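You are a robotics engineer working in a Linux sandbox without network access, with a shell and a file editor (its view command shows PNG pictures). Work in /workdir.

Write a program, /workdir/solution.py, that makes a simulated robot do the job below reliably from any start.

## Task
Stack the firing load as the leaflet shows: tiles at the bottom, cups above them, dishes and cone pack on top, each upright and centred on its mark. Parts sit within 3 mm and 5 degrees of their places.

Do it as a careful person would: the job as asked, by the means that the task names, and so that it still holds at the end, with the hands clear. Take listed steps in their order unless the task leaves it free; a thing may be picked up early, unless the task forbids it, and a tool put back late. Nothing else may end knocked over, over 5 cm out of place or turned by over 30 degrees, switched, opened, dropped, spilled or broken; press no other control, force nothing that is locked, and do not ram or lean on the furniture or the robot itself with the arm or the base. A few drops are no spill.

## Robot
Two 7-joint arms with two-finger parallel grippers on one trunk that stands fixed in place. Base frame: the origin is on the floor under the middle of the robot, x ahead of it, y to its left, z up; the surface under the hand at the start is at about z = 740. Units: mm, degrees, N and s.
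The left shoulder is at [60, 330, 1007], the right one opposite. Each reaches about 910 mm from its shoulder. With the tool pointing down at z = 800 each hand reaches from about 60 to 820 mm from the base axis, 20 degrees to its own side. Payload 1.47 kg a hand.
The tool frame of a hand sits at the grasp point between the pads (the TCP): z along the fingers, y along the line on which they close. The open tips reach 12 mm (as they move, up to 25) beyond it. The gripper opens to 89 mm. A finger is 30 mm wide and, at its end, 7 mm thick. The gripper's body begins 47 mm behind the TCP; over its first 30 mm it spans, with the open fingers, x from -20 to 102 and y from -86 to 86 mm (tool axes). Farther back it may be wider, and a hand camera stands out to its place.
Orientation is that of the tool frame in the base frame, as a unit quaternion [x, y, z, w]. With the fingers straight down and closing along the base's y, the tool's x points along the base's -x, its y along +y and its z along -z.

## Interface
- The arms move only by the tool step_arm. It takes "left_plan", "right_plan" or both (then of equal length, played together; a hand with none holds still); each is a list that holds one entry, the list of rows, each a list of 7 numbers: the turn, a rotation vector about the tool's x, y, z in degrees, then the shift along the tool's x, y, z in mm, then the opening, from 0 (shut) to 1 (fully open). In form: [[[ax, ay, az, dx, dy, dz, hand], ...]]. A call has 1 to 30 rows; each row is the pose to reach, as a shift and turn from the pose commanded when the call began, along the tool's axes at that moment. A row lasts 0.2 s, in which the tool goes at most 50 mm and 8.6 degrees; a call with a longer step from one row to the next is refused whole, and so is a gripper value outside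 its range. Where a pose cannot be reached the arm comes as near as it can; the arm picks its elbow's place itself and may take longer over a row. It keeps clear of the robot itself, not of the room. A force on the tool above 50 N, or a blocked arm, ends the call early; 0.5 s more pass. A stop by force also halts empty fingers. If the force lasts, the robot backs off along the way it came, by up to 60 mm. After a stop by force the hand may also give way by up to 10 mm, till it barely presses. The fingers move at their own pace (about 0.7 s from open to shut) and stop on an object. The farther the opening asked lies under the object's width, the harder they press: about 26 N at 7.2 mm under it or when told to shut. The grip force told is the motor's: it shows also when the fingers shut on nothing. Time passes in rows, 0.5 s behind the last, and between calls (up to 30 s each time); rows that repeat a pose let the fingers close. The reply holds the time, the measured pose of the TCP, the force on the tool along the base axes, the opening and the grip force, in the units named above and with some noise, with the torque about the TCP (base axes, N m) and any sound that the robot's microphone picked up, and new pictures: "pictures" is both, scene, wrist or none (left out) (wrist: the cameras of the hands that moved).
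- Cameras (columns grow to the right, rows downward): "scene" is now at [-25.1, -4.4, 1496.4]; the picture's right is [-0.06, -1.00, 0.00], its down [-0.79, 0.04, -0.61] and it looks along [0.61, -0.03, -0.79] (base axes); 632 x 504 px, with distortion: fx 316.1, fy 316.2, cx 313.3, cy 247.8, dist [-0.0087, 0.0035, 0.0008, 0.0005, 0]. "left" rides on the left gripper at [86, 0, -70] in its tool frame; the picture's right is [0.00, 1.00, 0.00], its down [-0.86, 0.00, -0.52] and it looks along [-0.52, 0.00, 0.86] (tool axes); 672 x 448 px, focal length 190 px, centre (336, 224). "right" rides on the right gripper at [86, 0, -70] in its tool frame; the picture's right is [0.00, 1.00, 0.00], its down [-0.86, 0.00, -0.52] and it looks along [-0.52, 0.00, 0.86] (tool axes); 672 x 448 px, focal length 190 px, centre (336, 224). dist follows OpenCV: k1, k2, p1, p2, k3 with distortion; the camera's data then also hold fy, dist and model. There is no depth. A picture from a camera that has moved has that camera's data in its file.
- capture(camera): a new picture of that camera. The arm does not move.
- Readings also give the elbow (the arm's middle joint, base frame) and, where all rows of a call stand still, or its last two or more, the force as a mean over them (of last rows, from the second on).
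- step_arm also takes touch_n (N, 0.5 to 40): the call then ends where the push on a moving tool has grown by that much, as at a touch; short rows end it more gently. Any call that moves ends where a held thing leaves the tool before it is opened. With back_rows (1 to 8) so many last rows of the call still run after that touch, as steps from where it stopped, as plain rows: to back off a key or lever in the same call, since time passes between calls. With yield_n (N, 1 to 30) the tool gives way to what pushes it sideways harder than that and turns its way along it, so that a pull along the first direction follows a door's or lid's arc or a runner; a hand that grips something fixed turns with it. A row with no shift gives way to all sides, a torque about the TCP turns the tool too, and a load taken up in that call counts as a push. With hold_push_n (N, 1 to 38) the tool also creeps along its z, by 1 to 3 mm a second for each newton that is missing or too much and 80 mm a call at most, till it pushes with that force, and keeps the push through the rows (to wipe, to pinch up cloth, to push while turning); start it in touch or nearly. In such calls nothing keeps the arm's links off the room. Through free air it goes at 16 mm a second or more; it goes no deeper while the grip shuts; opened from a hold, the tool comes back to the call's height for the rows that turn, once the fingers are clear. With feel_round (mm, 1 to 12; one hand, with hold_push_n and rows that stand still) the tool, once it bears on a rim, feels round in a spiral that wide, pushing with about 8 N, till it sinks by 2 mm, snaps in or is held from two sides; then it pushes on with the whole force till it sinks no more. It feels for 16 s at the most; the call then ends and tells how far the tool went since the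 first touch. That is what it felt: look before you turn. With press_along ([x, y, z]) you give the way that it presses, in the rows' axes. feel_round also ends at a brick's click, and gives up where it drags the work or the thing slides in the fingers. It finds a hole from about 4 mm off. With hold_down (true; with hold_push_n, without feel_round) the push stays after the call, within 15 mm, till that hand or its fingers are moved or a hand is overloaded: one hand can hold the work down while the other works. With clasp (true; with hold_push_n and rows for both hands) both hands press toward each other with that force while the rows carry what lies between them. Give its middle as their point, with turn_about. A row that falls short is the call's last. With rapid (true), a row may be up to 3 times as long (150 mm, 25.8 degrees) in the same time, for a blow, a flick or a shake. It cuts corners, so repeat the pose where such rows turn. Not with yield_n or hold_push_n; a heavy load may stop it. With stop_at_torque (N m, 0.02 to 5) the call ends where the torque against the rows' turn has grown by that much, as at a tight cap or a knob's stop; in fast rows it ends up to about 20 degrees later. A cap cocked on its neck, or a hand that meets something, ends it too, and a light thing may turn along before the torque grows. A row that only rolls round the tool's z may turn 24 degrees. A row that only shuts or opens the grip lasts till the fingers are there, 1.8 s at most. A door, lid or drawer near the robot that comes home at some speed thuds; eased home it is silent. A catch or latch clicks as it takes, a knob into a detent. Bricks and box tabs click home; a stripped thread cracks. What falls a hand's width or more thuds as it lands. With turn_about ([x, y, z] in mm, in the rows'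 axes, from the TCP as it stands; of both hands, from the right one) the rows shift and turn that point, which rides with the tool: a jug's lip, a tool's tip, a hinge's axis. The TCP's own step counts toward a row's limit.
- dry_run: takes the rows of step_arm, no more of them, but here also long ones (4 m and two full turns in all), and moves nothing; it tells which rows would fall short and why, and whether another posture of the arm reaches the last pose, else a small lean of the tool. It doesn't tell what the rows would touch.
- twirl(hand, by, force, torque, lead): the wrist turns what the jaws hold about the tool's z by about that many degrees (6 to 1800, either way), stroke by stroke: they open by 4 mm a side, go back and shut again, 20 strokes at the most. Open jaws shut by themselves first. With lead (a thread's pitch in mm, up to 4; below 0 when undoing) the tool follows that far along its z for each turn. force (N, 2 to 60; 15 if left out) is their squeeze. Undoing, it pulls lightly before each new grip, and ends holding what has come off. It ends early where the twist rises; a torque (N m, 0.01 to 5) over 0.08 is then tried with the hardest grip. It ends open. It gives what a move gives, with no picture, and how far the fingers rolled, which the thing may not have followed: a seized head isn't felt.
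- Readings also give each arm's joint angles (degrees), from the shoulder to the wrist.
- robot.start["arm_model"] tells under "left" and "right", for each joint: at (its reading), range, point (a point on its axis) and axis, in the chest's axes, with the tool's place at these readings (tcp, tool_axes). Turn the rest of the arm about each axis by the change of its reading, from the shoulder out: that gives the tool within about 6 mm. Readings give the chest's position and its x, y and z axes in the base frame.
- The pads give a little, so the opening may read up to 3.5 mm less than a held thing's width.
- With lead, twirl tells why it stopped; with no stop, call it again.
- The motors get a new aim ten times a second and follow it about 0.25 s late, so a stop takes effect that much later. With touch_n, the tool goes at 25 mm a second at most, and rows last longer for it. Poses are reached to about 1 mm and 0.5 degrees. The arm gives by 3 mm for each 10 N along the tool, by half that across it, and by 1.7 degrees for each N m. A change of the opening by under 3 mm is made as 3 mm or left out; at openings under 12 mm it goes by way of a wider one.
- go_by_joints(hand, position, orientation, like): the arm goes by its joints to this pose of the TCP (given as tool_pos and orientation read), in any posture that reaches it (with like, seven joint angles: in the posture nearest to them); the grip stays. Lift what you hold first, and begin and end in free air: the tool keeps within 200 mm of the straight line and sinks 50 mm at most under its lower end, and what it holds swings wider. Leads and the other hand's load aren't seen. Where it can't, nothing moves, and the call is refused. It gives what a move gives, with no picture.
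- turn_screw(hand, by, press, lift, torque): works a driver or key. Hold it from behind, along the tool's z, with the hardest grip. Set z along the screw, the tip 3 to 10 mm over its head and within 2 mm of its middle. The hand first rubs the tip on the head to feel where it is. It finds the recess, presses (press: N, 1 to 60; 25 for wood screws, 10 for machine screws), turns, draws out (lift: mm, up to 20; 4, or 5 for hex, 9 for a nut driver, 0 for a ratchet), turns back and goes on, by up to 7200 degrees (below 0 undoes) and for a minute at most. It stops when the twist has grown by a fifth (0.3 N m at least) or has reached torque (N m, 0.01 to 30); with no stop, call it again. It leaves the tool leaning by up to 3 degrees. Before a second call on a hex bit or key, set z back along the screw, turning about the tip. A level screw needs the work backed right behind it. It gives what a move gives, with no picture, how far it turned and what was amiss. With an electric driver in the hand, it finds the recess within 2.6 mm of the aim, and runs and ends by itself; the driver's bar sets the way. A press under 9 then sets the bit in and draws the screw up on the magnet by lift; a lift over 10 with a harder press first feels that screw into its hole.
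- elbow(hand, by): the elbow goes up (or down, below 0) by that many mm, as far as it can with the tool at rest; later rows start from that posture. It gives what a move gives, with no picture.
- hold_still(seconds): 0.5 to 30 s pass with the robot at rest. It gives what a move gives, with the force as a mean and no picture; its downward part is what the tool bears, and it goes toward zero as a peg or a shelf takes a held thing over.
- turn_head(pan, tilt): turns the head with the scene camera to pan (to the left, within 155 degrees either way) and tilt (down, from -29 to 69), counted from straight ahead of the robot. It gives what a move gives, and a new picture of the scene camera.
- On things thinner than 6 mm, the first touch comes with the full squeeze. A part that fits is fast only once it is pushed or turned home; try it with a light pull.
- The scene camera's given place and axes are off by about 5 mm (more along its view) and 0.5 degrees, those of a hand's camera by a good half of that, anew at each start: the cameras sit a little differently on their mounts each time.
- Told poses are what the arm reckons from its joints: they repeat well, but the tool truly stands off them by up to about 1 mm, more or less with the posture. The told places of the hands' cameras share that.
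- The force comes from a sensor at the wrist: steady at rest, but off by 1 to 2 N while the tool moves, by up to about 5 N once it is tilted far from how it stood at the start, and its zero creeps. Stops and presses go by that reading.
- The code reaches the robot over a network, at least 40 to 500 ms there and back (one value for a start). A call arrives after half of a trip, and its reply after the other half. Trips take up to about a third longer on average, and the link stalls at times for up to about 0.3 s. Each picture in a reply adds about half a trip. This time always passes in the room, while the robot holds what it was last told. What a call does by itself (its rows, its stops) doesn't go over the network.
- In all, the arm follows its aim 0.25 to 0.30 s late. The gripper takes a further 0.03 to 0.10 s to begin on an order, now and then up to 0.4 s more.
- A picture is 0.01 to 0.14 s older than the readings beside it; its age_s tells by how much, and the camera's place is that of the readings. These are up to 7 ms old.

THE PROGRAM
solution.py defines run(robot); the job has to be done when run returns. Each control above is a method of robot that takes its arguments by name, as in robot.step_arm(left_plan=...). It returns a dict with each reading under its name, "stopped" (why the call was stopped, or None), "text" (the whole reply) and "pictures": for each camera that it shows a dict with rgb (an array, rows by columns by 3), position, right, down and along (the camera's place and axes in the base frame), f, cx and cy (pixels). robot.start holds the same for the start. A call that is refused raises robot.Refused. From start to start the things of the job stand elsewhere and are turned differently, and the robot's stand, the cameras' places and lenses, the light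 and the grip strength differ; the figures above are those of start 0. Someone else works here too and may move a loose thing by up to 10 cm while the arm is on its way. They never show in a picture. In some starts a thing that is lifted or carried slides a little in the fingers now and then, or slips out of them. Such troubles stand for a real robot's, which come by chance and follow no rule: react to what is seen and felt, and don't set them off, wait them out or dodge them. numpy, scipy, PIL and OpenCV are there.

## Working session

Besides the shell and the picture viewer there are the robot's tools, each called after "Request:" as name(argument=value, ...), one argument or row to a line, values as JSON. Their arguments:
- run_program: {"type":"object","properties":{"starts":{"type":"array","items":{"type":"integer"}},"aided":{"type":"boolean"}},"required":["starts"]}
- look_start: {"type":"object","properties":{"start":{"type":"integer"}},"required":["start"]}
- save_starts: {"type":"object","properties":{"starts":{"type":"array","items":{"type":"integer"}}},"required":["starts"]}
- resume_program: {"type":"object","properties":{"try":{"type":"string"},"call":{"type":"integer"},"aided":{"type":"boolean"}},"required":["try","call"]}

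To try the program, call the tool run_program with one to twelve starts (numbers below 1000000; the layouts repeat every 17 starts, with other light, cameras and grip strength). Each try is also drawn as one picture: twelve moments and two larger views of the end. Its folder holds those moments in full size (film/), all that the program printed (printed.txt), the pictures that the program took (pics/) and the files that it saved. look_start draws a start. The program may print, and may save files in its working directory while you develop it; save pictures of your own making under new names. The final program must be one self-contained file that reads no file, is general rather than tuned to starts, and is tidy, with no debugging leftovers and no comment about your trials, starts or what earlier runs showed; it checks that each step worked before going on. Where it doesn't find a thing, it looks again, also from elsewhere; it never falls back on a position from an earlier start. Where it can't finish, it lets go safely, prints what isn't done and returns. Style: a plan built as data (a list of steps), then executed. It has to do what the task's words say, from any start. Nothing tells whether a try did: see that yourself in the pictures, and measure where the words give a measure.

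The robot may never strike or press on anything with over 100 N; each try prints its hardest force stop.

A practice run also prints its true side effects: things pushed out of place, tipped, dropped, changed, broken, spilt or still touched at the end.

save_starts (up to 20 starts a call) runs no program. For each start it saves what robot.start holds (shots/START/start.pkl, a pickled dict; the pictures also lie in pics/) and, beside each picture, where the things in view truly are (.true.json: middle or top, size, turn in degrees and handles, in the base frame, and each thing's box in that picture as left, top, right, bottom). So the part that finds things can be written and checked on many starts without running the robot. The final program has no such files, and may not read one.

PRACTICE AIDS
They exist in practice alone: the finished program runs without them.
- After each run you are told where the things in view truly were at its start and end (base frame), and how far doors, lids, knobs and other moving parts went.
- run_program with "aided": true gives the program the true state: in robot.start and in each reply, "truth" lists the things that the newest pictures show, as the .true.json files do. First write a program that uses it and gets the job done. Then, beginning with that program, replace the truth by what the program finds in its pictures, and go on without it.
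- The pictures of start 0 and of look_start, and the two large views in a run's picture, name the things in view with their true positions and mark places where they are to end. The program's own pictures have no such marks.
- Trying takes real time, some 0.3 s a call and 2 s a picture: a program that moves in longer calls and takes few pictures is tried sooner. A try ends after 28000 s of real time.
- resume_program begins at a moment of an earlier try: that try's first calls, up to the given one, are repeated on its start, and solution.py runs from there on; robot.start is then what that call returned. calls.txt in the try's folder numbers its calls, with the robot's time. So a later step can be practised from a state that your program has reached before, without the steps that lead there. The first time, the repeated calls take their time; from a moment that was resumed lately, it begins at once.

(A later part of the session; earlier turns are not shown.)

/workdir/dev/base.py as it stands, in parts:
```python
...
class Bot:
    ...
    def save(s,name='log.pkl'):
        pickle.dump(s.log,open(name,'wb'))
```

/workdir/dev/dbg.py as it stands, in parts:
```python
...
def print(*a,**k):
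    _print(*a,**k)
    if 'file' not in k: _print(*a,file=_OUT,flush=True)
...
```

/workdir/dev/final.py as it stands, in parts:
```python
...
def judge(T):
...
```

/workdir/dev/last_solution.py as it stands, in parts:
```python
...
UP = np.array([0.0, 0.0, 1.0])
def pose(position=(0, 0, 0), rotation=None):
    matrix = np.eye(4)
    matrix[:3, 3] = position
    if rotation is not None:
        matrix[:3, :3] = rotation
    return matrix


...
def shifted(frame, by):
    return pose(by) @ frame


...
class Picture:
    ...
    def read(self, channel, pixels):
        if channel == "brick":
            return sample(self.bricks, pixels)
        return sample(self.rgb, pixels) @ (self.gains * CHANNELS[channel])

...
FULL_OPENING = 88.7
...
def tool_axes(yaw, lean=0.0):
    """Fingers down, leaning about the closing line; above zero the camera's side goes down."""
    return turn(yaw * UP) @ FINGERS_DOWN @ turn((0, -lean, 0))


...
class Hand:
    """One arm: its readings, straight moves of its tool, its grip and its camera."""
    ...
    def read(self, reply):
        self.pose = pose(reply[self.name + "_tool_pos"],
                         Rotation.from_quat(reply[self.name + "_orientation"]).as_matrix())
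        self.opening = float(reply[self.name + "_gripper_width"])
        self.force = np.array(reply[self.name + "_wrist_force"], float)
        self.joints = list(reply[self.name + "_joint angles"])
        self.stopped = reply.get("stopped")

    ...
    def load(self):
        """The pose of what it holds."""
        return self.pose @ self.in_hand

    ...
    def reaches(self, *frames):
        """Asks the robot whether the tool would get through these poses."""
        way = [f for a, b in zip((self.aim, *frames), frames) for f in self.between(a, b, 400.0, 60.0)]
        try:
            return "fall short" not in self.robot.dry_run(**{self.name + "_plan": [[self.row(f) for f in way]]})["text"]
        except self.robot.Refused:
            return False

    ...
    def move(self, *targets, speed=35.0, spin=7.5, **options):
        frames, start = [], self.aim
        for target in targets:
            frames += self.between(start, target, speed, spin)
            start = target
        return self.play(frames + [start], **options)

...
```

```bash
cd /workdir; sed -n 1,20p solution.py; sed -n 1655,2204p solution.py
```

```text
"""Stacks the kiln firing load as the leaflet shows it.

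The parts are found with the cameras and measured by fitting their known outlines to the
pictures.  The job is a list of steps (see PLAN); each is carried out by looking, gripping,
carrying, setting down by touch and looking again.  Lengths are in mm, angles in degrees.
"""
from collections import Counter
from dataclasses import dataclass, replace
from functools import cached_property, lru_cache, partial
from itertools import islice, product, takewhile

import cv2
import numpy as np
from scipy.ndimage import gaussian_filter1d, maximum_filter1d
from scipy.spatial.transform import Rotation


class Setback(Exception):
    """Something did not go as it should; the step is begun anew after a fresh look."""

# ------------------------------------------------------------------------------------------
# The job
# ------------------------------------------------------------------------------------------

@dataclass(frozen=True)
class Place:
    """Put a part on a shelf (0 is the bottom one), at a spot in the shelf's axes, so high over it."""
    words: str
    kind: Kind
    level: int
    spot: tuple = (0.0, 0.0)
    rise: float = 0.0


@dataclass(frozen=True)
class Review:
    """Look whether everything on a shelf still stands as it should."""
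    words: str
    level: int


PLAN = [
    Place("the first tile on the bottom shelf", TILE, 0, RINGS[0]),
    Place("the second tile on the bottom shelf", TILE, 0, RINGS[1]),
    Place("the first short prop on its peg", SHORT_PROP, 0, PEGS[0]),
    Place("the second short prop on its peg", SHORT_PROP, 0, PEGS[1]),
    Place("the third short prop on its peg", SHORT_PROP, 0, PEGS[2]),
    Review("the check of the bottom shelf", 0),
    Place("the middle shelf on the short props", SHELF, 0, rise=SHORT_PROP.shoulder),
    Place("the first cup on the middle shelf", CUP, 1, RINGS[0]),
    Place("the second cup on the middle shelf", CUP, 1, RINGS[1]),
    Place("the first tall prop on its spigot", TALL_PROP, 1, PEGS[0]),
    Place("the second tall prop on its spigot", TALL_PROP, 1, PEGS[1]),
    Place("the third tall prop on its spigot", TALL_PROP, 1, PEGS[2]),
    Review("the check of the middle shelf", 1),
    Place("the top shelf on the tall props", SHELF, 1, rise=TALL_PROP.shoulder),
    Place("the cone pack on the top shelf", CONES, 2, RECTANGLE),
    Place("the first dish on the top shelf", DISH, 2, RINGS[0]),
    Place("the second dish on the top shelf", DISH, 2, RINGS[1]),
    Review("the check of the top shelf", 2),
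]

# Poses of the left tool (x, y, height over the table, yaw, lean); the right one's are mirrored.
PARKED = (400.0, 440.0, 290.0, 30.0, 0.0)
VIEWS = ((500.0, 380.0, 230.0, 20.0, 0.0), (600.0, 330.0, 210.0, 90.0, 0.0), (600.0, 260.0, 200.0, 180.0, -20.0),
         (560.0, 150.0, 200.0, 265.0, 0.0), (540.0, 40.0, 190.0, 110.0, -15.0), (580.0, 60.0, 190.0, 0.0, 20.0))
OTHER_VIEWS = ((430.0, 300.0, 200.0, 60.0, 0.0), (480.0, 400.0, 200.0, 150.0, 0.0), (450.0, 200.0, 200.0, 220.0, 0.0),
               (440.0, 60.0, 200.0, 70.0, 0.0))
ATTEMPTS = 12                 # at one step; moving a part to a better spot first counts as one
AWKWARD = 4.5                 # the cost of a route above which a move in two stages is considered
ASKEW = 18.0                  # a part that is tilted less goes to its place as it lies
AIMED = (0.8, 1.5)            # mm and degrees: a part is set down anew while it is farther off
ALLOWED = (2.0, 3.0)          # and taken up anew if it is farther off once let go
SEATED = 3.0                  # how far over its seat a part may seem to stand
FEELERS = ((0, 0), (0, 0), (1.8, 0), (-1.8, 0), (0, 1.8), (0, -1.8))    # shifts at which a peg is felt for


class Job:
    def __init__(self, robot):
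        self.robot = robot
        self.hands = [Hand(robot, "left"), Hand(robot, "right")]
        self.table = Table()
        self.base = None
        self.done = {}          # for each step that is done, the thing that it placed
        self.calibrated = False
        self.unsure = True      # whether all things have to be found anew

    def carry_out(self, plan):
        """Works through the steps, and tells which of them are left undone."""
        attempts = Counter()
        while True:
            left = [step for step in plan if step not in self.done]
            if not left or attempts[left[0]] >= ATTEMPTS:
                return left
            step = left[0]
            attempts[step] += 1
            try:
                if self.unsure:
                    self.empty_hands()
                    self.survey(thorough=attempts[step] > 3)
                    self.unsure = False
                    attempts[step] -= 1
                elif isinstance(step, Place):
                    self.place(step)
                else:
                    self.review(step)
            except Exception as trouble:    # a setback, a refused call, or pictures that can't be made sense of
                print(f"At {step.words}: {trouble}.")
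                self.unsure = True

    def withdraw(self):
        """Leaves both hands empty and clear of the work."""
        for action in (self.empty_hands, *(partial(self.retire, hand) for hand in self.hands)):
            try:
                action()
            except Exception as trouble:
                print(f"While withdrawing: {trouble}.")

    # The stack

    @property
    def stacked(self):
        return [thing for thing in (self.base, *self.done.values()) if thing]

    @property
    def shelves(self):
        return [thing for thing in self.stacked if isinstance(thing.kind, Shelf)]

    def place_of(self, step, twist=0.0):
        """The shelves have some play on the props, so this is midway between what the step's shelf
        and the bottom one would give."""
        shelf = self.shelves[step.level]
        play = (self.base.pose[:3, 3] - shelf.pose[:3, 3]) * (1, 1, 0)
        return shifted(shelf.pose, play / 2) @ upright(*step.spot, shelf.kind.height + step.rise, twist)

    def in_place(self, step, thing, limits):
        place, period = self.place_of(step), thing.kind.symmetry
        turned = abs(wrap(yaw_of(place) - yaw_of(thing.pose), period)) if period else 0.0
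        return gap(place, thing.pose) <= limits[0] and turned <= limits[1]

    def reopen(self, steps):
        """Takes steps as not done, and with them the check of the uppermost shelf."""
        for step in steps:
            print(f"To be done again: {step.words}.")
            del self.done[step]
        for step in list(self.done):
            if isinstance(step, Review) and step.level >= len(self.shelves) - 1:
                del self.done[step]

    # Moving about

    def station(self, hand, x, y, height, yaw, lean):
        return pose((x, hand.side * y, self.table.z + height), tool_axes(hand.side * yaw, lean))

    def travel(self, hand, target):
        hand.go(*way(hand, target, Relief(self.table, [hand.held])))

    def park(self, hand):
        parked = self.station(hand, *PARKED)
        if hand.cramped:
            if self.base:
                self.back_out(hand, parked)
            hand.ease(parked)
        elif gap(hand.pose, parked) > 5:
            self.travel(hand, parked)

    def back_out(self, hand, parked):
        """Takes a cramped arm into free air, without turning the hand if the arm can't do that."""
        (x, y, _), axes = hand.aim[:3, 3], hand.aim[:3, :3]
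        for target in (parked, pose(parked[:3, 3], axes), pose((min(x, parked[0, 3]), y, parked[2, 3]), axes)):
            frames = way(hand, target, Relief(self.table, [hand.held]))
            if hand.reaches(*frames[::3], target):
                break
        if not hand.move(*frames) and hand.pose[2, 3] < parked[2, 3] - 70.0:
            raise Setback(f"the {hand.name} hand does not get clear of the work")

    def make_room(self, hand):
        for other in self.hands:
            if other is not hand or hand.cramped:
                self.park(other)

    def retire(self, hand):
        """Parks a hand; what it may still hold is set down where the hand is."""
        if hand.holding:
            hand.move(shifted(hand.aim, (self.table.z - hand.aim[2, 3]) * UP), speed=3.0, touch_n=3.0)
            self.let_go(hand)
        self.park(hand)

    # Looking

    def look_from(self, hand, station):
        """A picture from that pose, or from nearer by if the leaflet is in the way."""
        relief = Relief(self.table)
        while relief.way_over(apply(station, gripper_points(FULL_OPENING)))[1] < MARGINS[1] and station[0, 3] > 400:
            station = shifted(station, (-10.0, 0, 0))
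        hand.asked = FULL_OPENING
        self.travel(hand, station)
        return hand.look()

    def look_round(self, views):
        pictures = []
        for hand in self.hands:
            self.make_room(hand)
            pictures += [self.look_from(hand, self.station(hand, *view)) for view in views]
        return pictures

    def survey(self, thorough):
        """Finds all things anew; if some are missing, with more pictures from elsewhere."""
        pictures = self.look_round(VIEWS + OTHER_VIEWS * thorough)
        if not self.calibrated:
            for hand in self.hands:
                balance([picture for picture in pictures if picture.gains is hand.gains], self.table.z)
            shelves = Survey(pictures, self.table.z).find_standing((BASE, SHELF), by_colour=True)
            self.table.z = calibrate(pictures, shelves, self.table.z)
            self.calibrated = True
        if not self.take_stock(pictures) and not thorough:
            self.take_stock(pictures + self.look_round(OTHER_VIEWS))
        if not self.base:
            raise Setback("the bottom shelf is not to be seen")

    def take_stock(self, pictures):
        """Brings the stack and the loose things up to date; False if parts are missing."""
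        table = self.table
        survey = Survey(pictures, table.z)
        survey.things = self.find_stack(survey)
        survey.find_shelves(table.field)
        if self.base and survey.missing([BASE]):
            survey.things.append(self.base)
        self.base = next((thing for thing in survey.things if thing.kind is BASE), None)
        survey.find_small_parts(table.field)
        table.update(survey)
        return not survey.missing()

    def find_stack(self, survey):
        """The things that still stand on the stack; the steps of all others are reopened.  While a
        loose shelf lies over the stack, what it hides is taken to be as it was."""
        while self.done:
            covers = self.find_covers(survey)
            if covers:
                return covers + self.stacked
            self.table.things = self.stacked
            near = nearest(survey.pictures, self.base.pose)
            if self.measure_stack(near, 8.0):
                return self.confirm(near, (3.5, 5.0)) + self.stacked
            last = max((PLAN.index(step) for step in self.done if getattr(step, "kind", None) is SHELF), default=0)
            self.reopen([step for step in self.done if PLAN.index(step) >= last])
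        return []

    def find_covers(self, survey):
        """The loose shelves that have come to lie over the stack."""
        loose = KIT[SHELF] - sum(shelf.kind is SHELF for shelf in self.shelves)
        survey.things = []
        if len(survey.find_standing((SHELF,))) < loose:
            survey.find_strays((SHELF,), self.table.field)
        return [thing for thing in survey.things if self.covers_stack(thing)]

    def measure(self, thing, pictures, span, match=0.45, depth=False):
        """Brings a resting thing's pose up to date; False if it isn't about there.  With depth,
        its size in the picture also corrects its height, as the arm reckons it in this posture."""
        twists = SLIDE_AND_TURN if thing.kind.symmetry or thing.fallen else SLIDE
        spans, stiffness = (span, span, span / 2)[:len(twists)], [0.02] * len(twists) + [5.0] * depth
        twists = np.vstack([twists, FREE[2]]) if depth else twists
        found = fit(thing.kind, thing.pose, pictures, twists, spans, self.table.others(thing), np.array(stiffness))
        if found.good(match, 0.15):
            thing.pose = found.pose
        return found.good(match, 0.15)

    def measure_stack(self, pictures, span=5.0):
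        """Measures the uppermost shelf, and takes along the stack and what is on it."""
        shelf = self.shelves[-1]
        before = shelf.pose
        riders = [t for t in self.table.others(shelf, *(hand.held for hand in self.hands))
                  if t in self.stacked or shelf.bears(t)]
        if not self.measure(shelf, pictures, span, depth=True):
            return False
        for thing in riders:
            thing.pose = shelf.pose @ inverse(before) @ thing.pose
        return True

    def sight_stack(self, *pictures):
        if not self.measure_stack(pictures):
            raise Setback("the stack is not where it was")

    def confirm(self, pictures, limits):
        """Measures what stands on the uppermost shelf, and reopens the steps whose things are
        gone or off their places.  Gives the things that are off their places."""
        standing = {step: thing for step, thing in self.done.items() if thing and step.level == len(self.shelves) - 1}
        gone = [step for step, thing in standing.items() if not self.measure(thing, pictures, 4.0, 0.5)]
        off = [step for step, thing in standing.items() if step not in gone and not self.in_place(step, thing, limits)]
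        self.reopen(gone + off)
        self.table.things = self.table.others(*(standing[step] for step in gone))
        return [standing[step] for step in off]

    def review(self, step):
        shelf = self.shelves[step.level]
        hand = self.hands[0] if shelf.pose[1, 3] > 0 else self.hands[1]
        self.make_room(hand)
        x, y, height = min(shelf.pose[0, 3], 640.0), hand.side * shelf.pose[1, 3], shelf.top - self.table.z + 110.0
        pictures = [self.look_from(hand, self.station(hand, x, y, height, yaw, 0.0)) for yaw in (0.0, 90.0)]
        self.sight_stack(*pictures)
        steps, things = len(self.done), len(self.table.things)
        self.confirm(pictures, ALLOWED)
        if len(self.table.things) < things:
            raise Setback("a part is gone from its place")
        if len(self.done) == steps:
            self.done[step] = None

    # Taking up and setting down

    def pick(self, thing, route):
        hand, kind = route.hand, thing.kind
        hover = hover_height(thing, thing.pose @ route.grip)

        def grip(height=0.0):
            tool = thing.pose @ route.grip
            return shifted(tool, height * (UP - tool[2, 1] * tool[:3, 1]))

        self.make_room(hand)
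        hand.asked = opened(kind, route.width)
        self.travel(hand, grip(hover))
        if not self.measure(thing, [hand.look()], 8.0, depth=True):
            raise Setback(f"the {kind.name} is not where it was")
        hand.go(grip(hover - HOVER / 2), speed=12.0)
        if not hand.move(grip(), speed=5.0, touch_n=4.0):
            if hand.pose[2, 3] > grip(3.0)[2, 3]:
                hand.missed.append(grip())
                raise Setback(f"the fingers met something on the way down to the {kind.name}")
            hand.go(shifted(hand.aim, 1.5 * UP))
        if not self.measure(thing, [hand.look()], 4.0, 0.35, depth=True):
            raise Setback(f"the {kind.name} is not between the fingers")
        if gap(hand.pose, grip()) > 1.2:
            hand.settle(grip(hand.pose[2, 3] - grip()[2, 3]), 0.8)
        hand.grip(0.0)
        if abs(hand.opening - route.width) > 4.0:
            raise Setback(f"the fingers did not close on the {kind.name} as they should")
        thing.pose = centred(thing, hand.pose, route.grip)
        self.measure(thing, [hand.look()], 1.0, 0.35, depth=True)
        hand.held, hand.held_width, hand.taken_from = thing, hand.opening, thing.pose
        hand.in_hand = inverse(hand.pose) @ thing.pose
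        if not thing.fallen and abs(thing.pose[2, 3] - self.table.z) < SEATED:
            self.table.vacated.append(Thing(kind, thing.pose))
        hand.go(shifted(hand.aim, (15.0 + (kind.engages if self.base.bears(thing) else 0.0)) * UP), speed=8.0)

    def check_hold(self, hand):
        """Takes a picture, and finds in it whether a held prop or shelf has slid in the fingers."""
        thing, picture = hand.held, hand.look()
        kind, frame, axes = thing.kind, hand.pose @ hand.in_hand, hand.pose[:3, :3]
        if kind is SHELF:
            twists = np.array([[*axes[:, 0], 0, 0, 0], [*axes[:, 2], 0, 0, 0], [0, 0, 0, *axes[:, 1]],
                               [*axes[:, 1], 0, 0, 0]])
            found = fit(kind, frame, [picture], twists, (6.0, 7.0, 9.0))
        else:
            fits = [fit(kind, shifted(frame, -sunk * UP), [picture], FREE[[2]], (6.0,))
                    for sunk in np.arange(0.0, kind.overlap, 9.0)]
            found = max(fits, key=lambda f: f.match - 0.003 * abs(f.pose[2, 3] - frame[2, 3]))
        if not hand.holding or not found.good(0.35, 0.1):
            raise Setback(f"the {kind.name} has shifted in the fingers or left them")
        if kind is SHELF or frame[2, 3] - found.pose[2, 3] > 1.5:
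            hand.in_hand = inverse(hand.pose) @ found.pose
        thing.pose = hand.load
        return picture

    def lower(self, hand, seat):
        """Goes straight down till what the hand holds bears; False if it then seems too high."""
        for force in (3.0, 7.0):
            beyond = shifted(hand.aim, (seat[2, 3] - hand.load[2, 3] - 8.0) * UP)
            if hand.move(beyond, speed=1.2, touch_n=force) or not hand.holding:
                raise Setback(f"the {hand.held.kind.name} did not come to stand")
            hand.held.pose = hand.load
            if hand.load[2, 3] - seat[2, 3] <= SEATED:
                return True
        return False

    def let_go(self, hand):
        """Opens the fingers and lifts them clear."""
        thing = hand.held
        thing.pose = hand.load
        hand.grip(opened(thing.kind, hand.held_width + 1.0))
        hand.held = None
        hand.go(shifted(hand.aim, hover_height(thing, hand.aim) * UP), speed=12.0)

    def put_down(self, hand, target):
        """Sets what the hand holds on a free spot."""
        self.travel(hand, hand.bringing(target, hand.held.kind.lead))
        self.lower(hand, target)
        self.let_go(hand)

    def empty_hands(self):
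        """After a setback: puts back what a hand still holds, and lifts the fingers clear."""
        for hand in self.hands:
            if hand.held:
                hand.renew_hold()
            if hand.holding:
                hand.go(shifted(hand.aim, 25.0 * UP), speed=8.0)
                self.put_down(hand, hand.taken_from)
            elif hand.pose[2, 3] < self.table.z + 180.0:
                hand.held = None
                hand.grip(hand.asked or hand.opening + 16.0)
                hand.move(shifted(hand.aim, 60.0 * UP), speed=12.0)
            hand.held = None

    # Bringing a part within easy reach

    def righting_route(self, thing):
        """The first move of the easiest way to set a thing upright on a free spot, at once or by
        way of another rest, of those ways that the robot says it can go."""
        relief, best = Relief(self.table, [thing]), Route()

        def feasible(part, turned, count):
            for route in islice(turning_routes(self.hands, part, turned, relief), count):
                self.make_room(route.hand)
                tools = [shifted(frame @ route.grip, height * UP)
                         for frame in (part.pose, route.target) for height in (60.0, 0.0, 60.0)]
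                if route.hand.reaches(*tools):
                    yield route

        for turned in rests(thing):
            for count, route in enumerate(feasible(thing, turned, 30) if best.cost > AWKWARD + turned / 25.0 else ()):
                if turned:
                    onward = feasible(Thing(thing.kind, route.target), turned - 90.0, 6)
                    route.cost += turned / 30.0 + next(onward, Route()).cost
                best = min(best, route, key=lambda route: route.cost)
                if not turned or (best.hand and count >= 3):
                    break
        return best

    def shift(self, thing, route):
        """Takes a thing to a free spot."""
        self.pick(thing, route)
        target = route.target @ upright(0, 0, 0, route.twist)
        self.put_down(route.hand, target)
        x, y, _ = apply(target, thing.kind.middle)
        thing.pose = target if tilt_of(target) > 45.0 else upright(x, y, self.table.z, yaw_of(target))
        if not self.measure(thing, [route.hand.look()], 8.0, 0.35 if thing.fallen else 0.5):
            raise Setback(f"the {thing.kind.name} is not clearly seen where it was put")

    def put_aside(self, thing):
        """Makes one move toward having a thing upright on a free spot; False if none can be made."""
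        route = self.righting_route(thing)
        if route.hand:
            self.shift(thing, route)
            route.hand.eased = False
            self.unsure = thing.kind is SHELF       # it may have covered other things
        return bool(route.hand)

    def unblock(self, thing):
        """Puts aside a loose neighbour that keeps the fingers from a thing; False if there is none."""
        def free(*without):
            relief = Relief(self.table, [thing, *without])
            return any(turning_picks(self.hands, thing, turned, relief) for turned in rests(thing))

        near = [other for other in self.table.others(thing, *self.stacked) if gap(other.pose, thing.pose) < 200.0]
        return not free() and any(free(other) and self.put_aside(other) for other in near)

    def tidy(self, ready):
        """Makes one move toward having the loose things upright, but for those that are ready to be
        placed as they lie; False if there is none to make.  What lies uppermost comes first."""
        strays = [t for t in self.table.others(*self.stacked, *ready) if t.fallen or self.covers_stack(t)]
        strays.sort(key=lambda t: (t.kind is not SHELF, -t.middle[2]))
        return any(map(self.put_aside, strays)) or any(map(self.unblock, strays))

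    def covers_stack(self, thing):
        over = thing.middle[2] > self.shelves[-1].top + 2.0 and gap(thing.pose, self.base.pose) < 130.0
        return thing.kind is SHELF and over

    # One step

    def place(self, step):
        """Brings a part to its place, or else one move nearer to that."""
        kind, target = step.kind, self.place_of(step)
        loose = [thing for thing in self.table.others(*self.stacked)
                 if thing.kind is kind and tilt_of(thing.pose) < ASKEW and not self.covers_stack(thing)]
        if self.tidy(loose):
            return
        if len(loose) < sum(getattr(later, "kind", None) is kind for later in PLAN if later not in self.done):
            raise Setback(f"a {kind.name} is not to be seen, or lies where no hand can set it upright")
        loose = [thing for thing in loose if thing.fallen or self.base.bears(thing)] or loose
        routes = {thing: best_route(self.hands, thing, target, Relief(self.table, [thing])) for thing in loose}
        thing = min(loose, key=lambda t: routes[t].cost + (gap(t.pose, target) if self.base.bears(t) else 0.0))
        route, hand = routes[thing], routes[thing].hand
        if route.cost > AWKWARD and not thing.fallen:
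            relay = relay_route(self.hands, thing, target, Relief(self.table, [thing]))
            if relay.cost + 2.0 < route.cost:
                return self.shift(thing, relay)
        if not route.hand:
            if (thing.fallen and self.put_aside(thing)) or self.unblock(thing):
                return
            raise Setback(f"no hand can bring the {kind.name} to its place")

        if kind is SHELF:
            self.unsure = thing.fallen
            # The shelf will hide the props, so they are sighted beforehand, in the same posture.
            self.make_room(hand)
            self.sight_stack(self.look_from(hand, shifted(target @ route.grip, 45.0 * UP)))
        self.pick(thing, route)
        (self.thread if kind.engages else self.centre)(step, hand, route.twist)
        self.let_go(hand)
        thing.pose = self.place_of(step, route.twist)
        picture = hand.look()
        # If this picture leaves a doubt, the look from all sides that follows settles it.
        self.done[step] = thing
        if kind is not SHELF:
            self.sight_stack(picture)
        if not self.measure(thing, [picture], 4.0, 0.7 if kind is SHELF else 0.5, depth=kind is SHELF):
            raise Setback(f"the {kind.name} is not clearly seen where it was put")
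        if not self.in_place(step, thing, ALLOWED):
            self.reopen([step])

    def thread(self, step, hand, twist):
        """Carries a prop to its peg, or a shelf to the props' spigots, and feels it down to its seat."""
        kind = step.kind

        def tool(height, aside=(0.0, 0.0)):
            return hand.bringing(shifted(self.place_of(step, twist), (*aside, 0.0)), kind.engages + height)

        def sight():
            picture = self.check_hold(hand)
            if kind is not SHELF:
                self.sight_stack(picture)

        self.travel(hand, tool(kind.lead))
        sight()
        hand.move(tool(5.0), speed=5.0, touch_n=8.0)
        for aside in FEELERS:
            sight()
            hand.settle(tool(2.5, aside))
            if self.lower(hand, self.place_of(step)):
                return
            self.check_hold(hand)
            if hand.load[2, 3] - self.place_of(step)[2, 3] <= SEATED:
                return
            hand.go(shifted(hand.aim, (tool(3.0)[2, 3] - hand.aim[2, 3]) * UP), speed=8.0)
        raise Setback(f"the {kind.name} does not go down to its seat")

    def centre(self, step, hand, twist):
        """Carries a piece to its mark and sets it down by touch; anew while it is seen to be off."""
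        thing = hand.held
        self.travel(hand, hand.bringing(self.place_of(step, twist), thing.kind.lead))
        thing.pose = hand.load
        self.sight_stack(hand.look())
        for count in range(3):
            if count:
                hand.go(shifted(hand.aim, 3.0 * UP), speed=8.0)
            hand.settle(hand.bringing(self.place_of(step, twist), 3.0 if count else thing.kind.lead))
            self.lower(hand, self.place_of(step))
            sunk = hand.load[2, 3] - self.place_of(step)[2, 3]
            picture = hand.look()
            self.sight_stack(picture)
            thing.pose = upright(*hand.load[:2, 3], self.place_of(step)[2, 3], yaw_of(hand.load))
            if not self.measure(thing, [picture], 2.5) and sunk > SEATED:
                raise Setback(f"the {thing.kind.name} does not go down to the shelf")
            hand.in_hand = inverse(hand.pose) @ thing.pose
            if self.in_place(step, thing, AIMED):
                return


def centred(thing, tool, grip):
    """A thing's pose once the fingers have closed on it, which centres it and squares it up."""
    local = inverse(tool) @ thing.pose
    x, _, z = apply(local, thing.kind.middle)
    axes = inverse(grip) if thing.kind.symmetry or thing.fallen else local
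    return tool @ pose((x, apply(inverse(grip), thing.kind.middle)[1], z), axes[:3, :3]) @ pose(-thing.kind.middle)


def run(robot):
    cv2.setNumThreads(1)
    job = Job(robot)
    left = job.carry_out(PLAN)
    job.withdraw()
    print("Not done: " + "; ".join(step.words for step in left) + "." if left else "The firing load is stacked.")
```

```bash
cd /workdir; sed -n 795,1000p solution.py
```

```text
ROLL_RANGE = (-8.0, 325.0)    # of the hand's yaw against the bearing from its shoulder
EASY_POSTURE = [-100.0, 35.0, 120.0, 120.0, -25.0, 85.0, -135.0]   # in it no joint's stop limits the reach ahead


def tool_axes(yaw, lean=0.0):
    """Fingers down, leaning about the closing line; above zero the camera's side goes down."""
    return turn(yaw * UP) @ FINGERS_DOWN @ turn((0, -lean, 0))


def tool_yaw(frame):
    return yaw_of(frame[:3, :3] @ FINGERS_DOWN)


def tip_reach(opening):
    """How far the fingertips reach beyond the TCP; they swing on links."""
    return np.sqrt(55.0 ** 2 - (opening / 2 - 8.9) ** 2) - 29.6


def gripper_boxes(opening):
    """The gripper as boxes in the tool's axes: (x from, x to, y from, y to, z from, z to)."""
    tip, inner = tip_reach(opening), opening / 2
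    finger = [(-15.0, 15.0, inner, inner + 7.0, tip - 38.0, tip),
              (-9.0, 9.0, inner + 7.0, inner + 13.0, tip - 38.0, tip - 9.0),
              (-15.0, 15.0, inner + 2.0, inner + 22.0, tip - 60.0, tip - 38.0),
              (-15.0, 15.0, inner + 22.0, inner + 36.0, tip - 70.0, tip - 50.0)]
    mirrored = [(x0, x1, -y1, -y0, z0, z1) for x0, x1, y0, y1, z0, z1 in finger]
    return finger + mirrored + [(-22.0, 26.0, -inner - 44.0, inner + 44.0, -77.0, -47.0)]


@lru_cache(maxsize=64)
def gripper_points(opening):
    """Points all over the gripper, its camera and the wrist behind them."""
    boxes = gripper_boxes(opening) + [(26.0, 104.0, -26.0, 26.0, -77.0, -47.0),
                                      (26.0, 114.0, -24.0, 24.0, -110.0, -77.0),
                                      (-24.0, 24.0, -72.0, 72.0, -110.0, -77.0)]
    points = [ring(42.0, -80.0, 12)] + [ring(58.0, -back, 24) for back in (80.0, 115.0, 160.0, 220.0, 290.0)]
    for box in boxes:
        spacing = 8.0 if box[5] > -40 else 16.0 if box[5] > -60 else 32.0
        axes = [np.linspace(box[i], box[i + 1], int((box[i + 1] - box[i]) / spacing) + 2) for i in (0, 2, 4)]
        grid = np.stack(np.meshgrid(*axes), -1).reshape(-1, 3)
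        on_edge = (np.isclose(grid, box[0::2]) | np.isclose(grid, box[1::2]))
        points.append(grid[(on_edge.sum(1) > 1) | np.isclose(grid[:, 2], box[5])])
    return np.vstack(points)


class Hand:
    """One arm: its readings, straight moves of its tool, its grip and its camera."""

    def __init__(self, robot, name):
        self.robot, self.name = robot, name
        self.side = 1.0 if name == "left" else -1.0
        self.mount, self.gains = np.zeros(6), np.ones(3)
        self.asked = FULL_OPENING
        self.read(robot.start)
        self.aim = self.pose
        chest = pose(robot.start["chest position"], np.array(robot.start["chest axes"], float).T)
        self.shoulder = apply(chest, robot.start["arm_model"][name]["point"][0])
        self.held = None        # the thing in the fingers
        self.in_hand = None     # its pose in the tool's axes
        self.held_width = 0.0
        self.taken_from = None
        self.missed = []        # poses that the tool did not get to
        self.eased = False

    def read(self, reply):
        self.pose = pose(reply[self.name + "_tool_pos"],
                         Rotation.from_quat(reply[self.name + "_orientation"]).as_matrix())
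        self.opening = float(reply[self.name + "_gripper_width"])
        self.force = np.array(reply[self.name + "_wrist_force"], float)
        self.joints = list(reply[self.name + "_joint angles"])
        self.stopped = reply.get("stopped")

    @property
    def cramped(self):
        """Whether the arm may be in a posture in which a joint's stop limits its reach."""
        return not self.eased or self.joints[1] < 0 < self.joints[0] or self.joints[5] < 0

    @property
    def holding(self):
        return self.held is not None and abs(self.opening - self.held_width) < 4.0

    @property
    def load(self):
        """The pose of what it holds."""
        return self.pose @ self.in_hand

    def bringing(self, target, height):
        """The tool's pose when what it holds is that high over the target."""
        return shifted(target, height * UP) @ inverse(self.in_hand)

    def picture(self, data):
        blockers = []
        for x0, x1, y0, y1, z0, z1 in gripper_boxes(self.opening):
            frame = self.pose @ pose(((x0 + x1) / 2, (y0 + y1) / 2, 0))
            blockers.append((frame, Solid((x1 - x0) / 2 + 1.0, (y1 - y0) / 2 + 1.0, z0 - 1.0, z1 + 1.0)))
        return Picture(data, self.mount, self.gains, blockers)

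    def look(self):
        return self.picture(self.robot.capture(camera=self.name)["pictures"][self.name])

    def roll(self, frame):
        """The tool's yaw, unwrapped in the way that the wrist turns."""
        bearing = np.degrees(np.arctan2(*(frame[:2, 3] - self.shoulder[:2])[::-1]))
        middle = np.mean(ROLL_RANGE)
        against = wrap(self.side * (tool_yaw(frame) - bearing) - middle) + middle
        return bearing + self.side * against, against

    def spare_reach(self, frame):
        """By how much the arm could still stretch at this pose; below zero it is out of reach."""
        if not ROLL_RANGE[0] <= self.roll(frame)[1] <= ROLL_RANGE[1]:
            return -1000.0
        to_wrist = frame[:3, 3] - WRIST_BACK * frame[:3, 2] - self.shoulder
        along = to_wrist @ frame[:3, 2]
        aside = np.linalg.norm(to_wrist - along * frame[:3, 2]) - WRIST_ASIDE
        return ARM_LENGTH - float(np.hypot(along, aside))

    def row(self, frame):
        shift = apply(inverse(self.aim), frame[:3, 3])
        return [*map(float, turn_between(self.aim, frame)), *map(float, shift), float(self.asked / FULL_OPENING)]

    def reaches(self, *frames):
        """Asks the robot whether the tool would get through these poses."""
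        way = [f for a, b in zip((self.aim, *frames), frames) for f in self.between(a, b, 400.0, 60.0)]
        try:
            return "fall short" not in self.robot.dry_run(**{self.name + "_plan": [[self.row(f) for f in way]]})["text"]
        except self.robot.Refused:
            return False

    def between(self, start, end, speed, spin):
        """Poses, one a row, on the straight way from one pose to another."""
        yaws = self.roll(start)[0], self.roll(end)[0]
        tilts = [turn(-yaw * UP) @ frame[:3, :3] for yaw, frame in zip(yaws, (start, end))]
        swing = Rotation.from_matrix(tilts[0].T @ tilts[1]).as_rotvec(degrees=True)
        shift = end[:3, 3] - start[:3, 3]
        angle = np.hypot(yaws[1] - yaws[0], np.linalg.norm(swing))
        count = int(np.ceil(max(np.linalg.norm(shift) / speed, angle / spin, 1e-6)))
        return [pose(start[:3, 3] + t * shift, turn(np.interp(t, (0, 1), yaws) * UP) @ tilts[0] @ turn(t * swing))
                for t in np.arange(1, count + 1) / count]

    def play(self, frames, **options):
        """Runs through the poses; False if the robot ended the move early."""
        while frames:
            rows = list(takewhile(lambda row: np.linalg.norm(row[:3]) < 160, map(self.row, frames[:30])))
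            self.read(self.robot.step_arm(**{self.name + "_plan": [rows]}, **options))
            reached, frames = frames[len(rows) - 1], frames[len(rows):]
            error = np.concatenate([self.pose[:3, 3] - reached[:3, 3],
                                    reached[:3, :3] @ turn_between(reached, self.pose)])
            if self.stopped:
                self.aim = self.pose
                return False
            # Rows count from the pose last asked for, so only a part of the error is taken over.
            self.aim = nudged(reached, 0.4 * error)
            if np.linalg.norm(error[:3]) > 5 or np.linalg.norm(error[3:]) > 3:
                self.aim, self.stopped, self.eased = self.pose, "it fell short", False
                return False
        return True

    def move(self, *targets, speed=35.0, spin=7.5, **options):
        frames, start = [], self.aim
        for target in targets:
            frames += self.between(start, target, speed, spin)
            start = target
        return self.play(frames + [start], **options)

    def go(self, *targets, **options):
        if not self.move(*targets, **options):
            if self.holding or not self.held:
                self.missed.append(targets[-1])
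            raise Setback(f"the {self.name} hand stopped on its way: {self.stopped}")

    def ease(self, frame):
        """Goes by the joints to a pose in free air, and takes up the easy posture there."""
        self.read(self.robot.go_by_joints(hand=self.name, position=frame[:3, 3].tolist(), like=EASY_POSTURE,
                                          orientation=Rotation.from_matrix(frame[:3, :3]).as_quat().tolist()))
        self.aim, self.eased = self.pose, True

    def settle(self, target, within=0.45):
        """Goes to a pose nearby, and corrects till it is there."""
        for _ in range(4):
            self.go(target, speed=8.0, spin=2.0)
            if gap(self.pose, target) < within and np.linalg.norm(turn_between(self.pose, target)) < 0.4:
                return

    def grip(self, opening):
        self.asked = float(np.clip(opening, 0, FULL_OPENING))
        return self.play([self.aim] * 2)

    def renew_hold(self):
        """Reads the grip anew.  A part that has slid down may still hang by its thin upper end."""
        self.grip(0.0)
        if not self.holding and self.opening > 3.0:
            tips = apply(self.pose, tip_reach(self.opening) * UP)[2]
            shoulder = apply(self.load, self.held.kind.solids[0].high * UP)[2]
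            self.in_hand = inverse(self.pose) @ shifted(self.load, (tips - shoulder) * UP)
            self.held_width = self.opening


# ------------------------------------------------------------------------------------------
# Finding the parts on the table
# ------------------------------------------------------------------------------------------

CELL = 2.0
MAP_CORNER = np.array([200.0, -720.0])
MAP_SIZE = (420, 720)       # cells along x and y
WORK_AREA = ((270.0, 790.0), (-600.0, 560.0))
TALL = 350.0                # taken as the height of whatever can't be seen over
```

```bash
cd /workdir; cat > dev/inspect_tail.py <<'EOF'


def run(robot):
    import pickle
    seen = {}
    def note(reply):
        for t in reply.get("truth") or []:
            seen[(t["name"], tuple(np.round(np.array(t.get("centre", t.get("middle"))) / 6).astype(int)))] = t
    note(robot.start); note(robot.capture(camera="scene"))
    base = next(t for t in seen.values() if t["name"].startswith("bottom"))
    c = np.array(base.get("centre", base.get("middle")), float)
    for name, yaws in (("left", (10.0, 50.0, 75.0)), ("right", (-25.0, -55.0, -80.0))):
        hand = Hand(robot, name) if "arm_model" in robot.start else None
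        if hand is None:
            hand = Hand.__new__(Hand)
            hand.robot, hand.name, hand.side = robot, name, 1.0 if name == "left" else -1.0
            hand.asked, hand.held, hand.missed = FULL_OPENING, None, []
            hand.read(robot.start); hand.aim = hand.pose; hand.shoulder = np.array([60.0, 330.0 * hand.side, 1007.0])
        home = hand.pose
        for yaw in yaws:
            spot = c[:2] - 185.0 * np.array([np.cos(np.radians(yaw)), np.sin(np.radians(yaw))])
            low = pose((*spot, 815.0), tool_axes(yaw, 28.0))
            high = shifted(low, 200.0 * UP)
            if not hand.reaches(high, low):
                print("skip", name, yaw); continue
            hand.move(high); hand.move(low, speed=20.0)
            note(robot.capture(camera=name)); hand.move(high)
        hand.move(home)
    pickle.dump(list(seen.values()), open("seen.pkl", "wb"))
    print(len(seen), "things seen")
EOF
cat dev/last_solution.py dev/inspect_tail.py > solution.py; python3 -c "import solution"; python3 - <<'EOF'
import json,glob
f=sorted(glob.glob('/workdir/shots/0/**/*.true.json',recursive=True))[0]; d=json.load(open(f)); print(type(d), (d if isinstance(d,list) else list(d.items()))[:1])
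EOF
```

```text
<class 'dict'> [('time_s', 0.0)]
```

Request:
resume_program(
  try="034_start410",
  call=353,
  aided=true,
)

```text
start 410: the program ran to its end; ended at 744 s after 21 calls; force stops 0; side effects: none; picture: runs/035_start410/film.png
truly, at the start (base frame, mm): bottom kiln shelf middle [655.0, 102.0, 750.0], turned 80.0 degrees; unfired pink tile middle [414.0, -77.0, 744.0], turned 156.0 degrees; unfired pink tile middle [425.0, -191.0, 744.0], turned -20.0 degrees; short kiln prop middle [493.0, 229.0, 761.0], turned 54.0 degrees; short kiln prop middle [454.0, 96.0, 761.0], turned 167.0 degrees; short kiln prop middle [491.0, 408.0, 761.0], turned 161.0 degrees; slotted kiln shelf middle [666.0, 356.0, 745.0], turned -83.0 degrees; unfired teal cup middle [497.0, -81.0, 762.0], turned 26.0 degrees; unfired teal cup middle [524.0, -186.0, 762.0], turned 129.0 degrees; tall kiln prop middle [384.0, 266.0, 776.0], turned 112.0 degrees; tall kiln prop middle [527.0, 80.0, 776.0], turned -15.0 degrees; tall kiln prop middle [510.0, 318.0, 776.0], turned -103.0 degrees; slotted kiln shelf middle [663.0, -142.0, 745.0], turned -87.0 degrees; unfired yellow dish middle [404.0, -358.0, 750.0], turned 77.0 degrees; unfired yellow dish middle [569.0, -329.0, 750.0], turned -125.0 degrees; cone pack middle [457.0, 17.0, 758.0], turned -63.0 degrees
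truly, at the end (base frame, mm): bottom kiln shelf middle [655.0, 102.0, 750.0], turned 80.0 degrees; unfired pink tile middle [645.0, 44.0, 758.0], turned 170.0 degrees; short kiln prop middle [588.0, 35.0, 775.0], turned 157.0 degrees; short kiln prop middle [615.0, 188.0, 775.0], turned 166.0 degrees; slotted kiln shelf middle [655.0, 103.0, 785.0], turned 80.0 degrees; unfired teal cup middle [646.0, 44.0, 812.0], turned 32.0 degrees; unfired teal cup middle [665.0, 161.0, 812.0], turned 135.0 degrees; tall kiln prop middle [709.0, 94.0, 826.0], turned 103.0 degrees; tall kiln prop middle [588.0, 34.0, 826.0], turned -25.0 degrees; tall kiln prop middle [615.0, 189.0, 826.0], turned -98.0 degrees; slotted kiln shelf middle [655.0, 103.0, 851.0], turned 80.0 degrees; unfired yellow dish middle [665.0, 161.0, 866.0], turned 127.0 degrees; unfired yellow dish middle [645.0, 45.0, 866.0], turned -120.0 degrees; cone pack middle [603.0, 112.0, 874.0], turned 80.0 degrees; grooved post middle [481.0, -690.0, 804.0], turned -90.0 degrees; corner button middle [579.0, 572.0, 749.0], turned -90.0 degrees
skip left 75.0
skip right -55.0
skip right -80.0
17 things seen
```

```bash
cd /workdir; ls runs/035_start410 runs/035_start410/pics; python3 - <<'EOF'
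import sys,pickle; sys.path.insert(0,'/workdir/dev')
from final import *
T=pickle.load(open('runs/035_start410/seen.pkl','rb')); print(T[0])
for j in judge(T): print(j[0].name, np.round(j[1:],1))
from PIL import Image
fs=[f for f in sorted(glob.glob('runs/035_start410/pics/*.png')) if 'scene' not in f]
ims=[Image.open(f).convert('RGB') for f in fs[-4:]]
W=Image.new('RGB',(1344,896))
for i,m in enumerate(ims): W.paste(m,((i%2)*672,(i//2)*448))
W.save('/tmp/insp.png'); print(fs)
EOF
```

```text
runs/035_start410:
calls.txt
film
film.png
pics
printed.txt
seen.pkl
solution.py

runs/035_start410/pics:
398_scene.json
398_scene.png
402_left.json
402_left.png
407_left.json
407_left.png
414_right.json
414_right.png
{'name': 'bottom kiln shelf', 'centre': [655.0, 102.0, 750.0], 'size': [200.0, 150.0, 20.0], 'yaw': 80.0, 'tilt': 0, 'foot_top_z': [740.0, 760.0]}
tile [758.    0.3   0.3   0. ]
tile [758.    0.9   0.9   0. ]
short prop [775.    0.4   0.4   0. ]
short prop [775.    0.5   0.5   0. ]
short prop [775.    0.4   0.4   0. ]
slotted shelf [785.   1.   1.   0.]
cup [812.    1.2   1.5   0. ]
cup [812.    0.9   0.3   0. ]
tall prop [826.    1.6   0.9   0. ]
tall prop [826.    0.6   1.6   0. ]
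tall prop [826.    0.9   0.4   0. ]
slotted shelf [851.   1.   0.   0.]
dish [866.    0.9   0.3   0. ]
dish [866.    1.1   0.3   0. ]
cone pack [874.    0.8   0.3   0. ]
['runs/035_start410/pics/402_left.png', 'runs/035_start410/pics/407_left.png', 'runs/035_start410/pics/414_right.png']
```

View /tmp/insp.png

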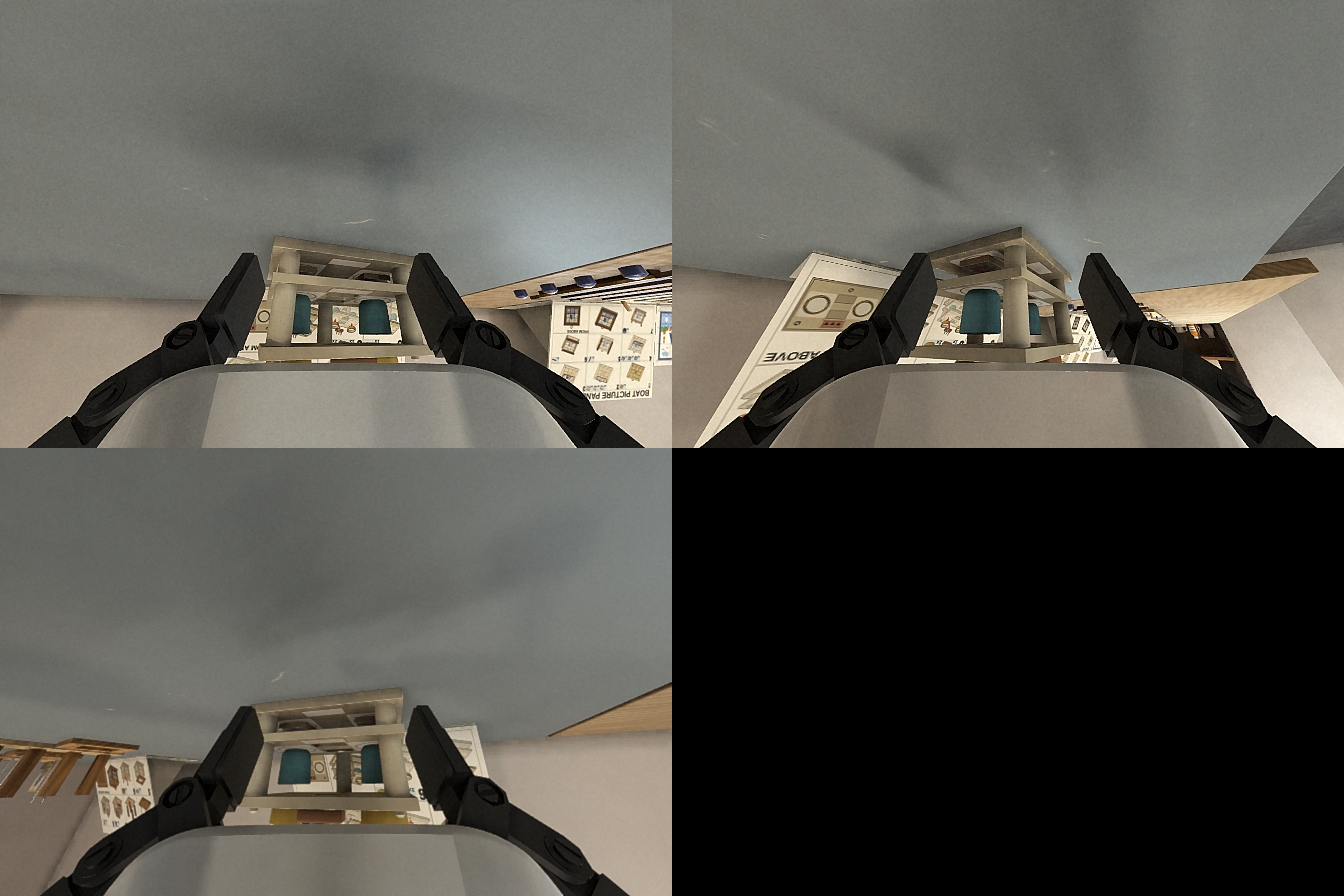

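Request:
resume_program(
  try="034_start406",
  call=372,
  aided=true,
)

```text
start 406: the program ran to its end; ended at 862 s after 17 calls; force stops 0; side effects: none; picture: runs/036_start406/film.png
truly, at the start (base frame, mm): bottom kiln shelf middle [699.0, -31.0, 750.0], turned 175.0 degrees; unfired pink tile middle [471.0, -190.0, 744.0], turned -134.0 degrees; unfired pink tile middle [465.0, -297.0, 744.0], turned -131.0 degrees; short kiln prop middle [529.0, 359.0, 761.0], turned -89.0 degrees; short kiln prop middle [453.0, 165.0, 761.0], turned 160.0 degrees; short kiln prop middle [524.0, 130.0, 761.0], turned -139.0 degrees; slotted kiln shelf middle [683.0, 272.0, 745.0], turned 179.0 degrees; unfired teal cup middle [602.0, -190.0, 762.0], turned -20.0 degrees; unfired teal cup middle [543.0, -303.0, 762.0], turned 82.0 degrees; tall kiln prop middle [763.0, 107.0, 776.0], turned 35.0 degrees; tall kiln prop middle [500.0, 26.0, 776.0], turned -65.0 degrees; tall kiln prop middle [537.0, -84.0, 776.0], turned 142.0 degrees; slotted kiln shelf middle [708.0, -363.0, 745.0], turned 176.0 degrees; unfired yellow dish middle [428.0, -387.0, 750.0], turned -92.0 degrees; unfired yellow dish middle [518.0, -396.0, 750.0], turned -72.0 degrees; cone pack middle [476.0, -92.0, 758.0], turned -119.0 degrees
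truly, at the end (base frame, mm): bottom kiln shelf middle [699.0, -31.0, 750.0], turned 175.0 degrees; unfired pink tile middle [640.0, -25.0, 758.0], turned -95.0 degrees; unfired pink tile middle [758.0, -36.0, 758.0], turned -95.0 degrees; short kiln prop middle [617.0, -77.0, 775.0], turned 154.0 degrees; short kiln prop middle [772.0, -92.0, 775.0], turned -109.0 degrees; slotted kiln shelf middle [699.0, -30.0, 851.0], turned 175.0 degrees; unfired teal cup middle [641.0, -25.0, 812.0], turned -9.0 degrees; unfired teal cup middle [758.0, -36.0, 812.0], turned 92.0 degrees; tall kiln prop middle [705.0, 23.0, 826.0], turned 29.0 degrees; tall kiln prop middle [772.0, -92.0, 826.0], turned -70.0 degrees; tall kiln prop middle [617.0, -77.0, 826.0], turned 93.0 degrees; slotted kiln shelf middle [699.0, -31.0, 785.0], turned 175.0 degrees; unfired yellow dish middle [758.0, -36.0, 866.0], turned -68.0 degrees; unfired yellow dish middle [641.0, -25.0, 866.0], turned -78.0 degrees; cone pack middle [694.0, -83.0, 874.0], turned 174.0 degrees; corner button middle [629.0, 522.0, 749.0], turned -90.0 degrees
skip left 50.0
skip left 75.0
skip right -55.0
skip right -80.0
18 things seen
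```

Request:
resume_program(
  try="034_start407",
  call=386,
  aided=true,
)

```text
start 407: the program ran to its end; ended at 786 s after 21 calls; force stops 0; side effects: none; picture: runs/037_start407/film.png
truly, at the start (base frame, mm): bottom kiln shelf middle [550.0, 43.0, 750.0], turned -92.0 degrees; unfired pink tile middle [355.0, 25.0, 744.0], turned -56.0 degrees; unfired pink tile middle [358.0, -170.0, 744.0], turned -67.0 degrees; short kiln prop middle [482.0, 236.0, 761.0], turned 128.0 degrees; short kiln prop middle [431.0, 231.0, 761.0], turned -56.0 degrees; short kiln prop middle [432.0, 149.0, 761.0], turned 38.0 degrees; slotted kiln shelf middle [601.0, 306.0, 745.0], turned -92.0 degrees; unfired teal cup middle [507.0, -112.0, 762.0], turned -117.0 degrees; unfired teal cup middle [555.0, -241.0, 762.0], turned -95.0 degrees; tall kiln prop middle [600.0, -112.0, 776.0], turned -22.0 degrees; tall kiln prop middle [411.0, 384.0, 776.0], turned 60.0 degrees; tall kiln prop middle [345.0, 262.0, 776.0], turned 133.0 degrees; slotted kiln shelf middle [692.0, -325.0, 745.0], turned 80.0 degrees; unfired yellow dish middle [363.0, -365.0, 750.0], turned -139.0 degrees; unfired yellow dish middle [479.0, -266.0, 750.0], turned -70.0 degrees; cone pack middle [428.0, 23.0, 758.0], turned -141.0 degrees
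truly, at the end (base frame, mm): bottom kiln shelf middle [550.0, 43.0, 750.0], turned -92.0 degrees; unfired pink tile middle [548.0, -16.0, 758.0], turned -92.0 degrees; short kiln prop middle [601.0, -37.0, 775.0], turned -66.0 degrees; short kiln prop middle [496.0, 45.0, 775.0], turned -9.0 degrees; slotted kiln shelf middle [551.0, 43.0, 785.0], turned -92.0 degrees; unfired teal cup middle [549.0, -16.0, 812.0], turned -133.0 degrees; unfired teal cup middle [553.0, 102.0, 812.0], turned -96.0 degrees; tall kiln prop middle [602.0, -37.0, 826.0], turned -28.0 degrees; tall kiln prop middle [496.0, 44.0, 826.0], turned 56.0 degrees; tall kiln prop middle [607.0, 120.0, 826.0], turned 131.0 degrees; slotted kiln shelf middle [551.0, 44.0, 851.0], turned -92.0 degrees; unfired yellow dish middle [549.0, -16.0, 866.0], turned -125.0 degrees; unfired yellow dish middle [552.0, 102.0, 866.0], turned -66.0 degrees; cone pack middle [603.0, 41.0, 874.0], turned -92.0 degrees; grooved post middle [431.0, -690.0, 804.0], turned -90.0 degrees; corner button middle [529.0, 572.0, 749.0], turned -90.0 degrees
skip left 75.0
skip right -55.0
skip right -80.0
17 things seen
```

Request:
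resume_program(
  try="034_start408",
  call=386,
  aided=true,
)

```text
start 408: the program ran to its end; ended at 783 s after 21 calls; force stops 0; side effects: none; picture: runs/038_start408/film.png
truly, at the start (base frame, mm): bottom kiln shelf middle [638.0, -74.0, 750.0], turned 88.0 degrees; unfired pink tile middle [497.0, -259.0, 744.0], turned 92.0 degrees; unfired pink tile middle [548.0, -435.0, 744.0], turned -68.0 degrees; short kiln prop middle [639.0, 164.0, 761.0], turned 167.0 degrees; short kiln prop middle [487.0, 87.0, 761.0], turned -170.0 degrees; short kiln prop middle [421.0, 86.0, 761.0], turned -56.0 degrees; slotted kiln shelf middle [631.0, 293.0, 745.0], turned -11.0 degrees; unfired teal cup middle [516.0, -89.0, 762.0], turned -83.0 degrees; unfired teal cup middle [566.0, -257.0, 762.0], turned 107.0 degrees; tall kiln prop middle [386.0, 172.0, 776.0], turned -58.0 degrees; tall kiln prop middle [452.0, 358.0, 776.0], turned 141.0 degrees; tall kiln prop middle [568.0, 134.0, 776.0], turned -58.0 degrees; slotted kiln shelf middle [778.0, -327.0, 745.0], turned -5.0 degrees; unfired yellow dish middle [557.0, -341.0, 750.0], turned -26.0 degrees; unfired yellow dish middle [660.0, -467.0, 750.0], turned -46.0 degrees; cone pack middle [516.0, 17.0, 758.0], turned 1.0 degrees
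truly, at the end (base frame, mm): bottom kiln shelf middle [638.0, -74.0, 750.0], turned 88.0 degrees; unfired pink tile middle [640.0, -15.0, 758.0], turned 88.0 degrees; unfired pink tile middle [637.0, -133.0, 758.0], turned -2.0 degrees; short kiln prop middle [581.0, -150.0, 775.0], turned -172.0 degrees; short kiln prop middle [587.0, 5.0, 775.0], turned -58.0 degrees; slotted kiln shelf middle [639.0, -75.0, 851.0], turned 88.0 degrees; unfired teal cup middle [636.0, -133.0, 812.0], turned -84.0 degrees; unfired teal cup middle [641.0, -16.0, 812.0], turned 104.0 degrees; tall kiln prop middle [582.0, -150.0, 826.0], turned -60.0 degrees; tall kiln prop middle [693.0, -76.0, 826.0], turned 139.0 degrees; tall kiln prop middle [588.0, 6.0, 826.0], turned -60.0 degrees; slotted kiln shelf middle [639.0, -74.0, 785.0], turned 88.0 degrees; unfired yellow dish middle [642.0, -16.0, 866.0], turned -14.0 degrees; unfired yellow dish middle [637.0, -133.0, 866.0], turned -48.0 degrees; cone pack middle [586.0, -72.0, 874.0], turned 88.0 degrees; corner button middle [579.0, 522.0, 749.0], turned -90.0 degrees
skip left 50.0
skip left 75.0
skip right -80.0
17 things seen
```

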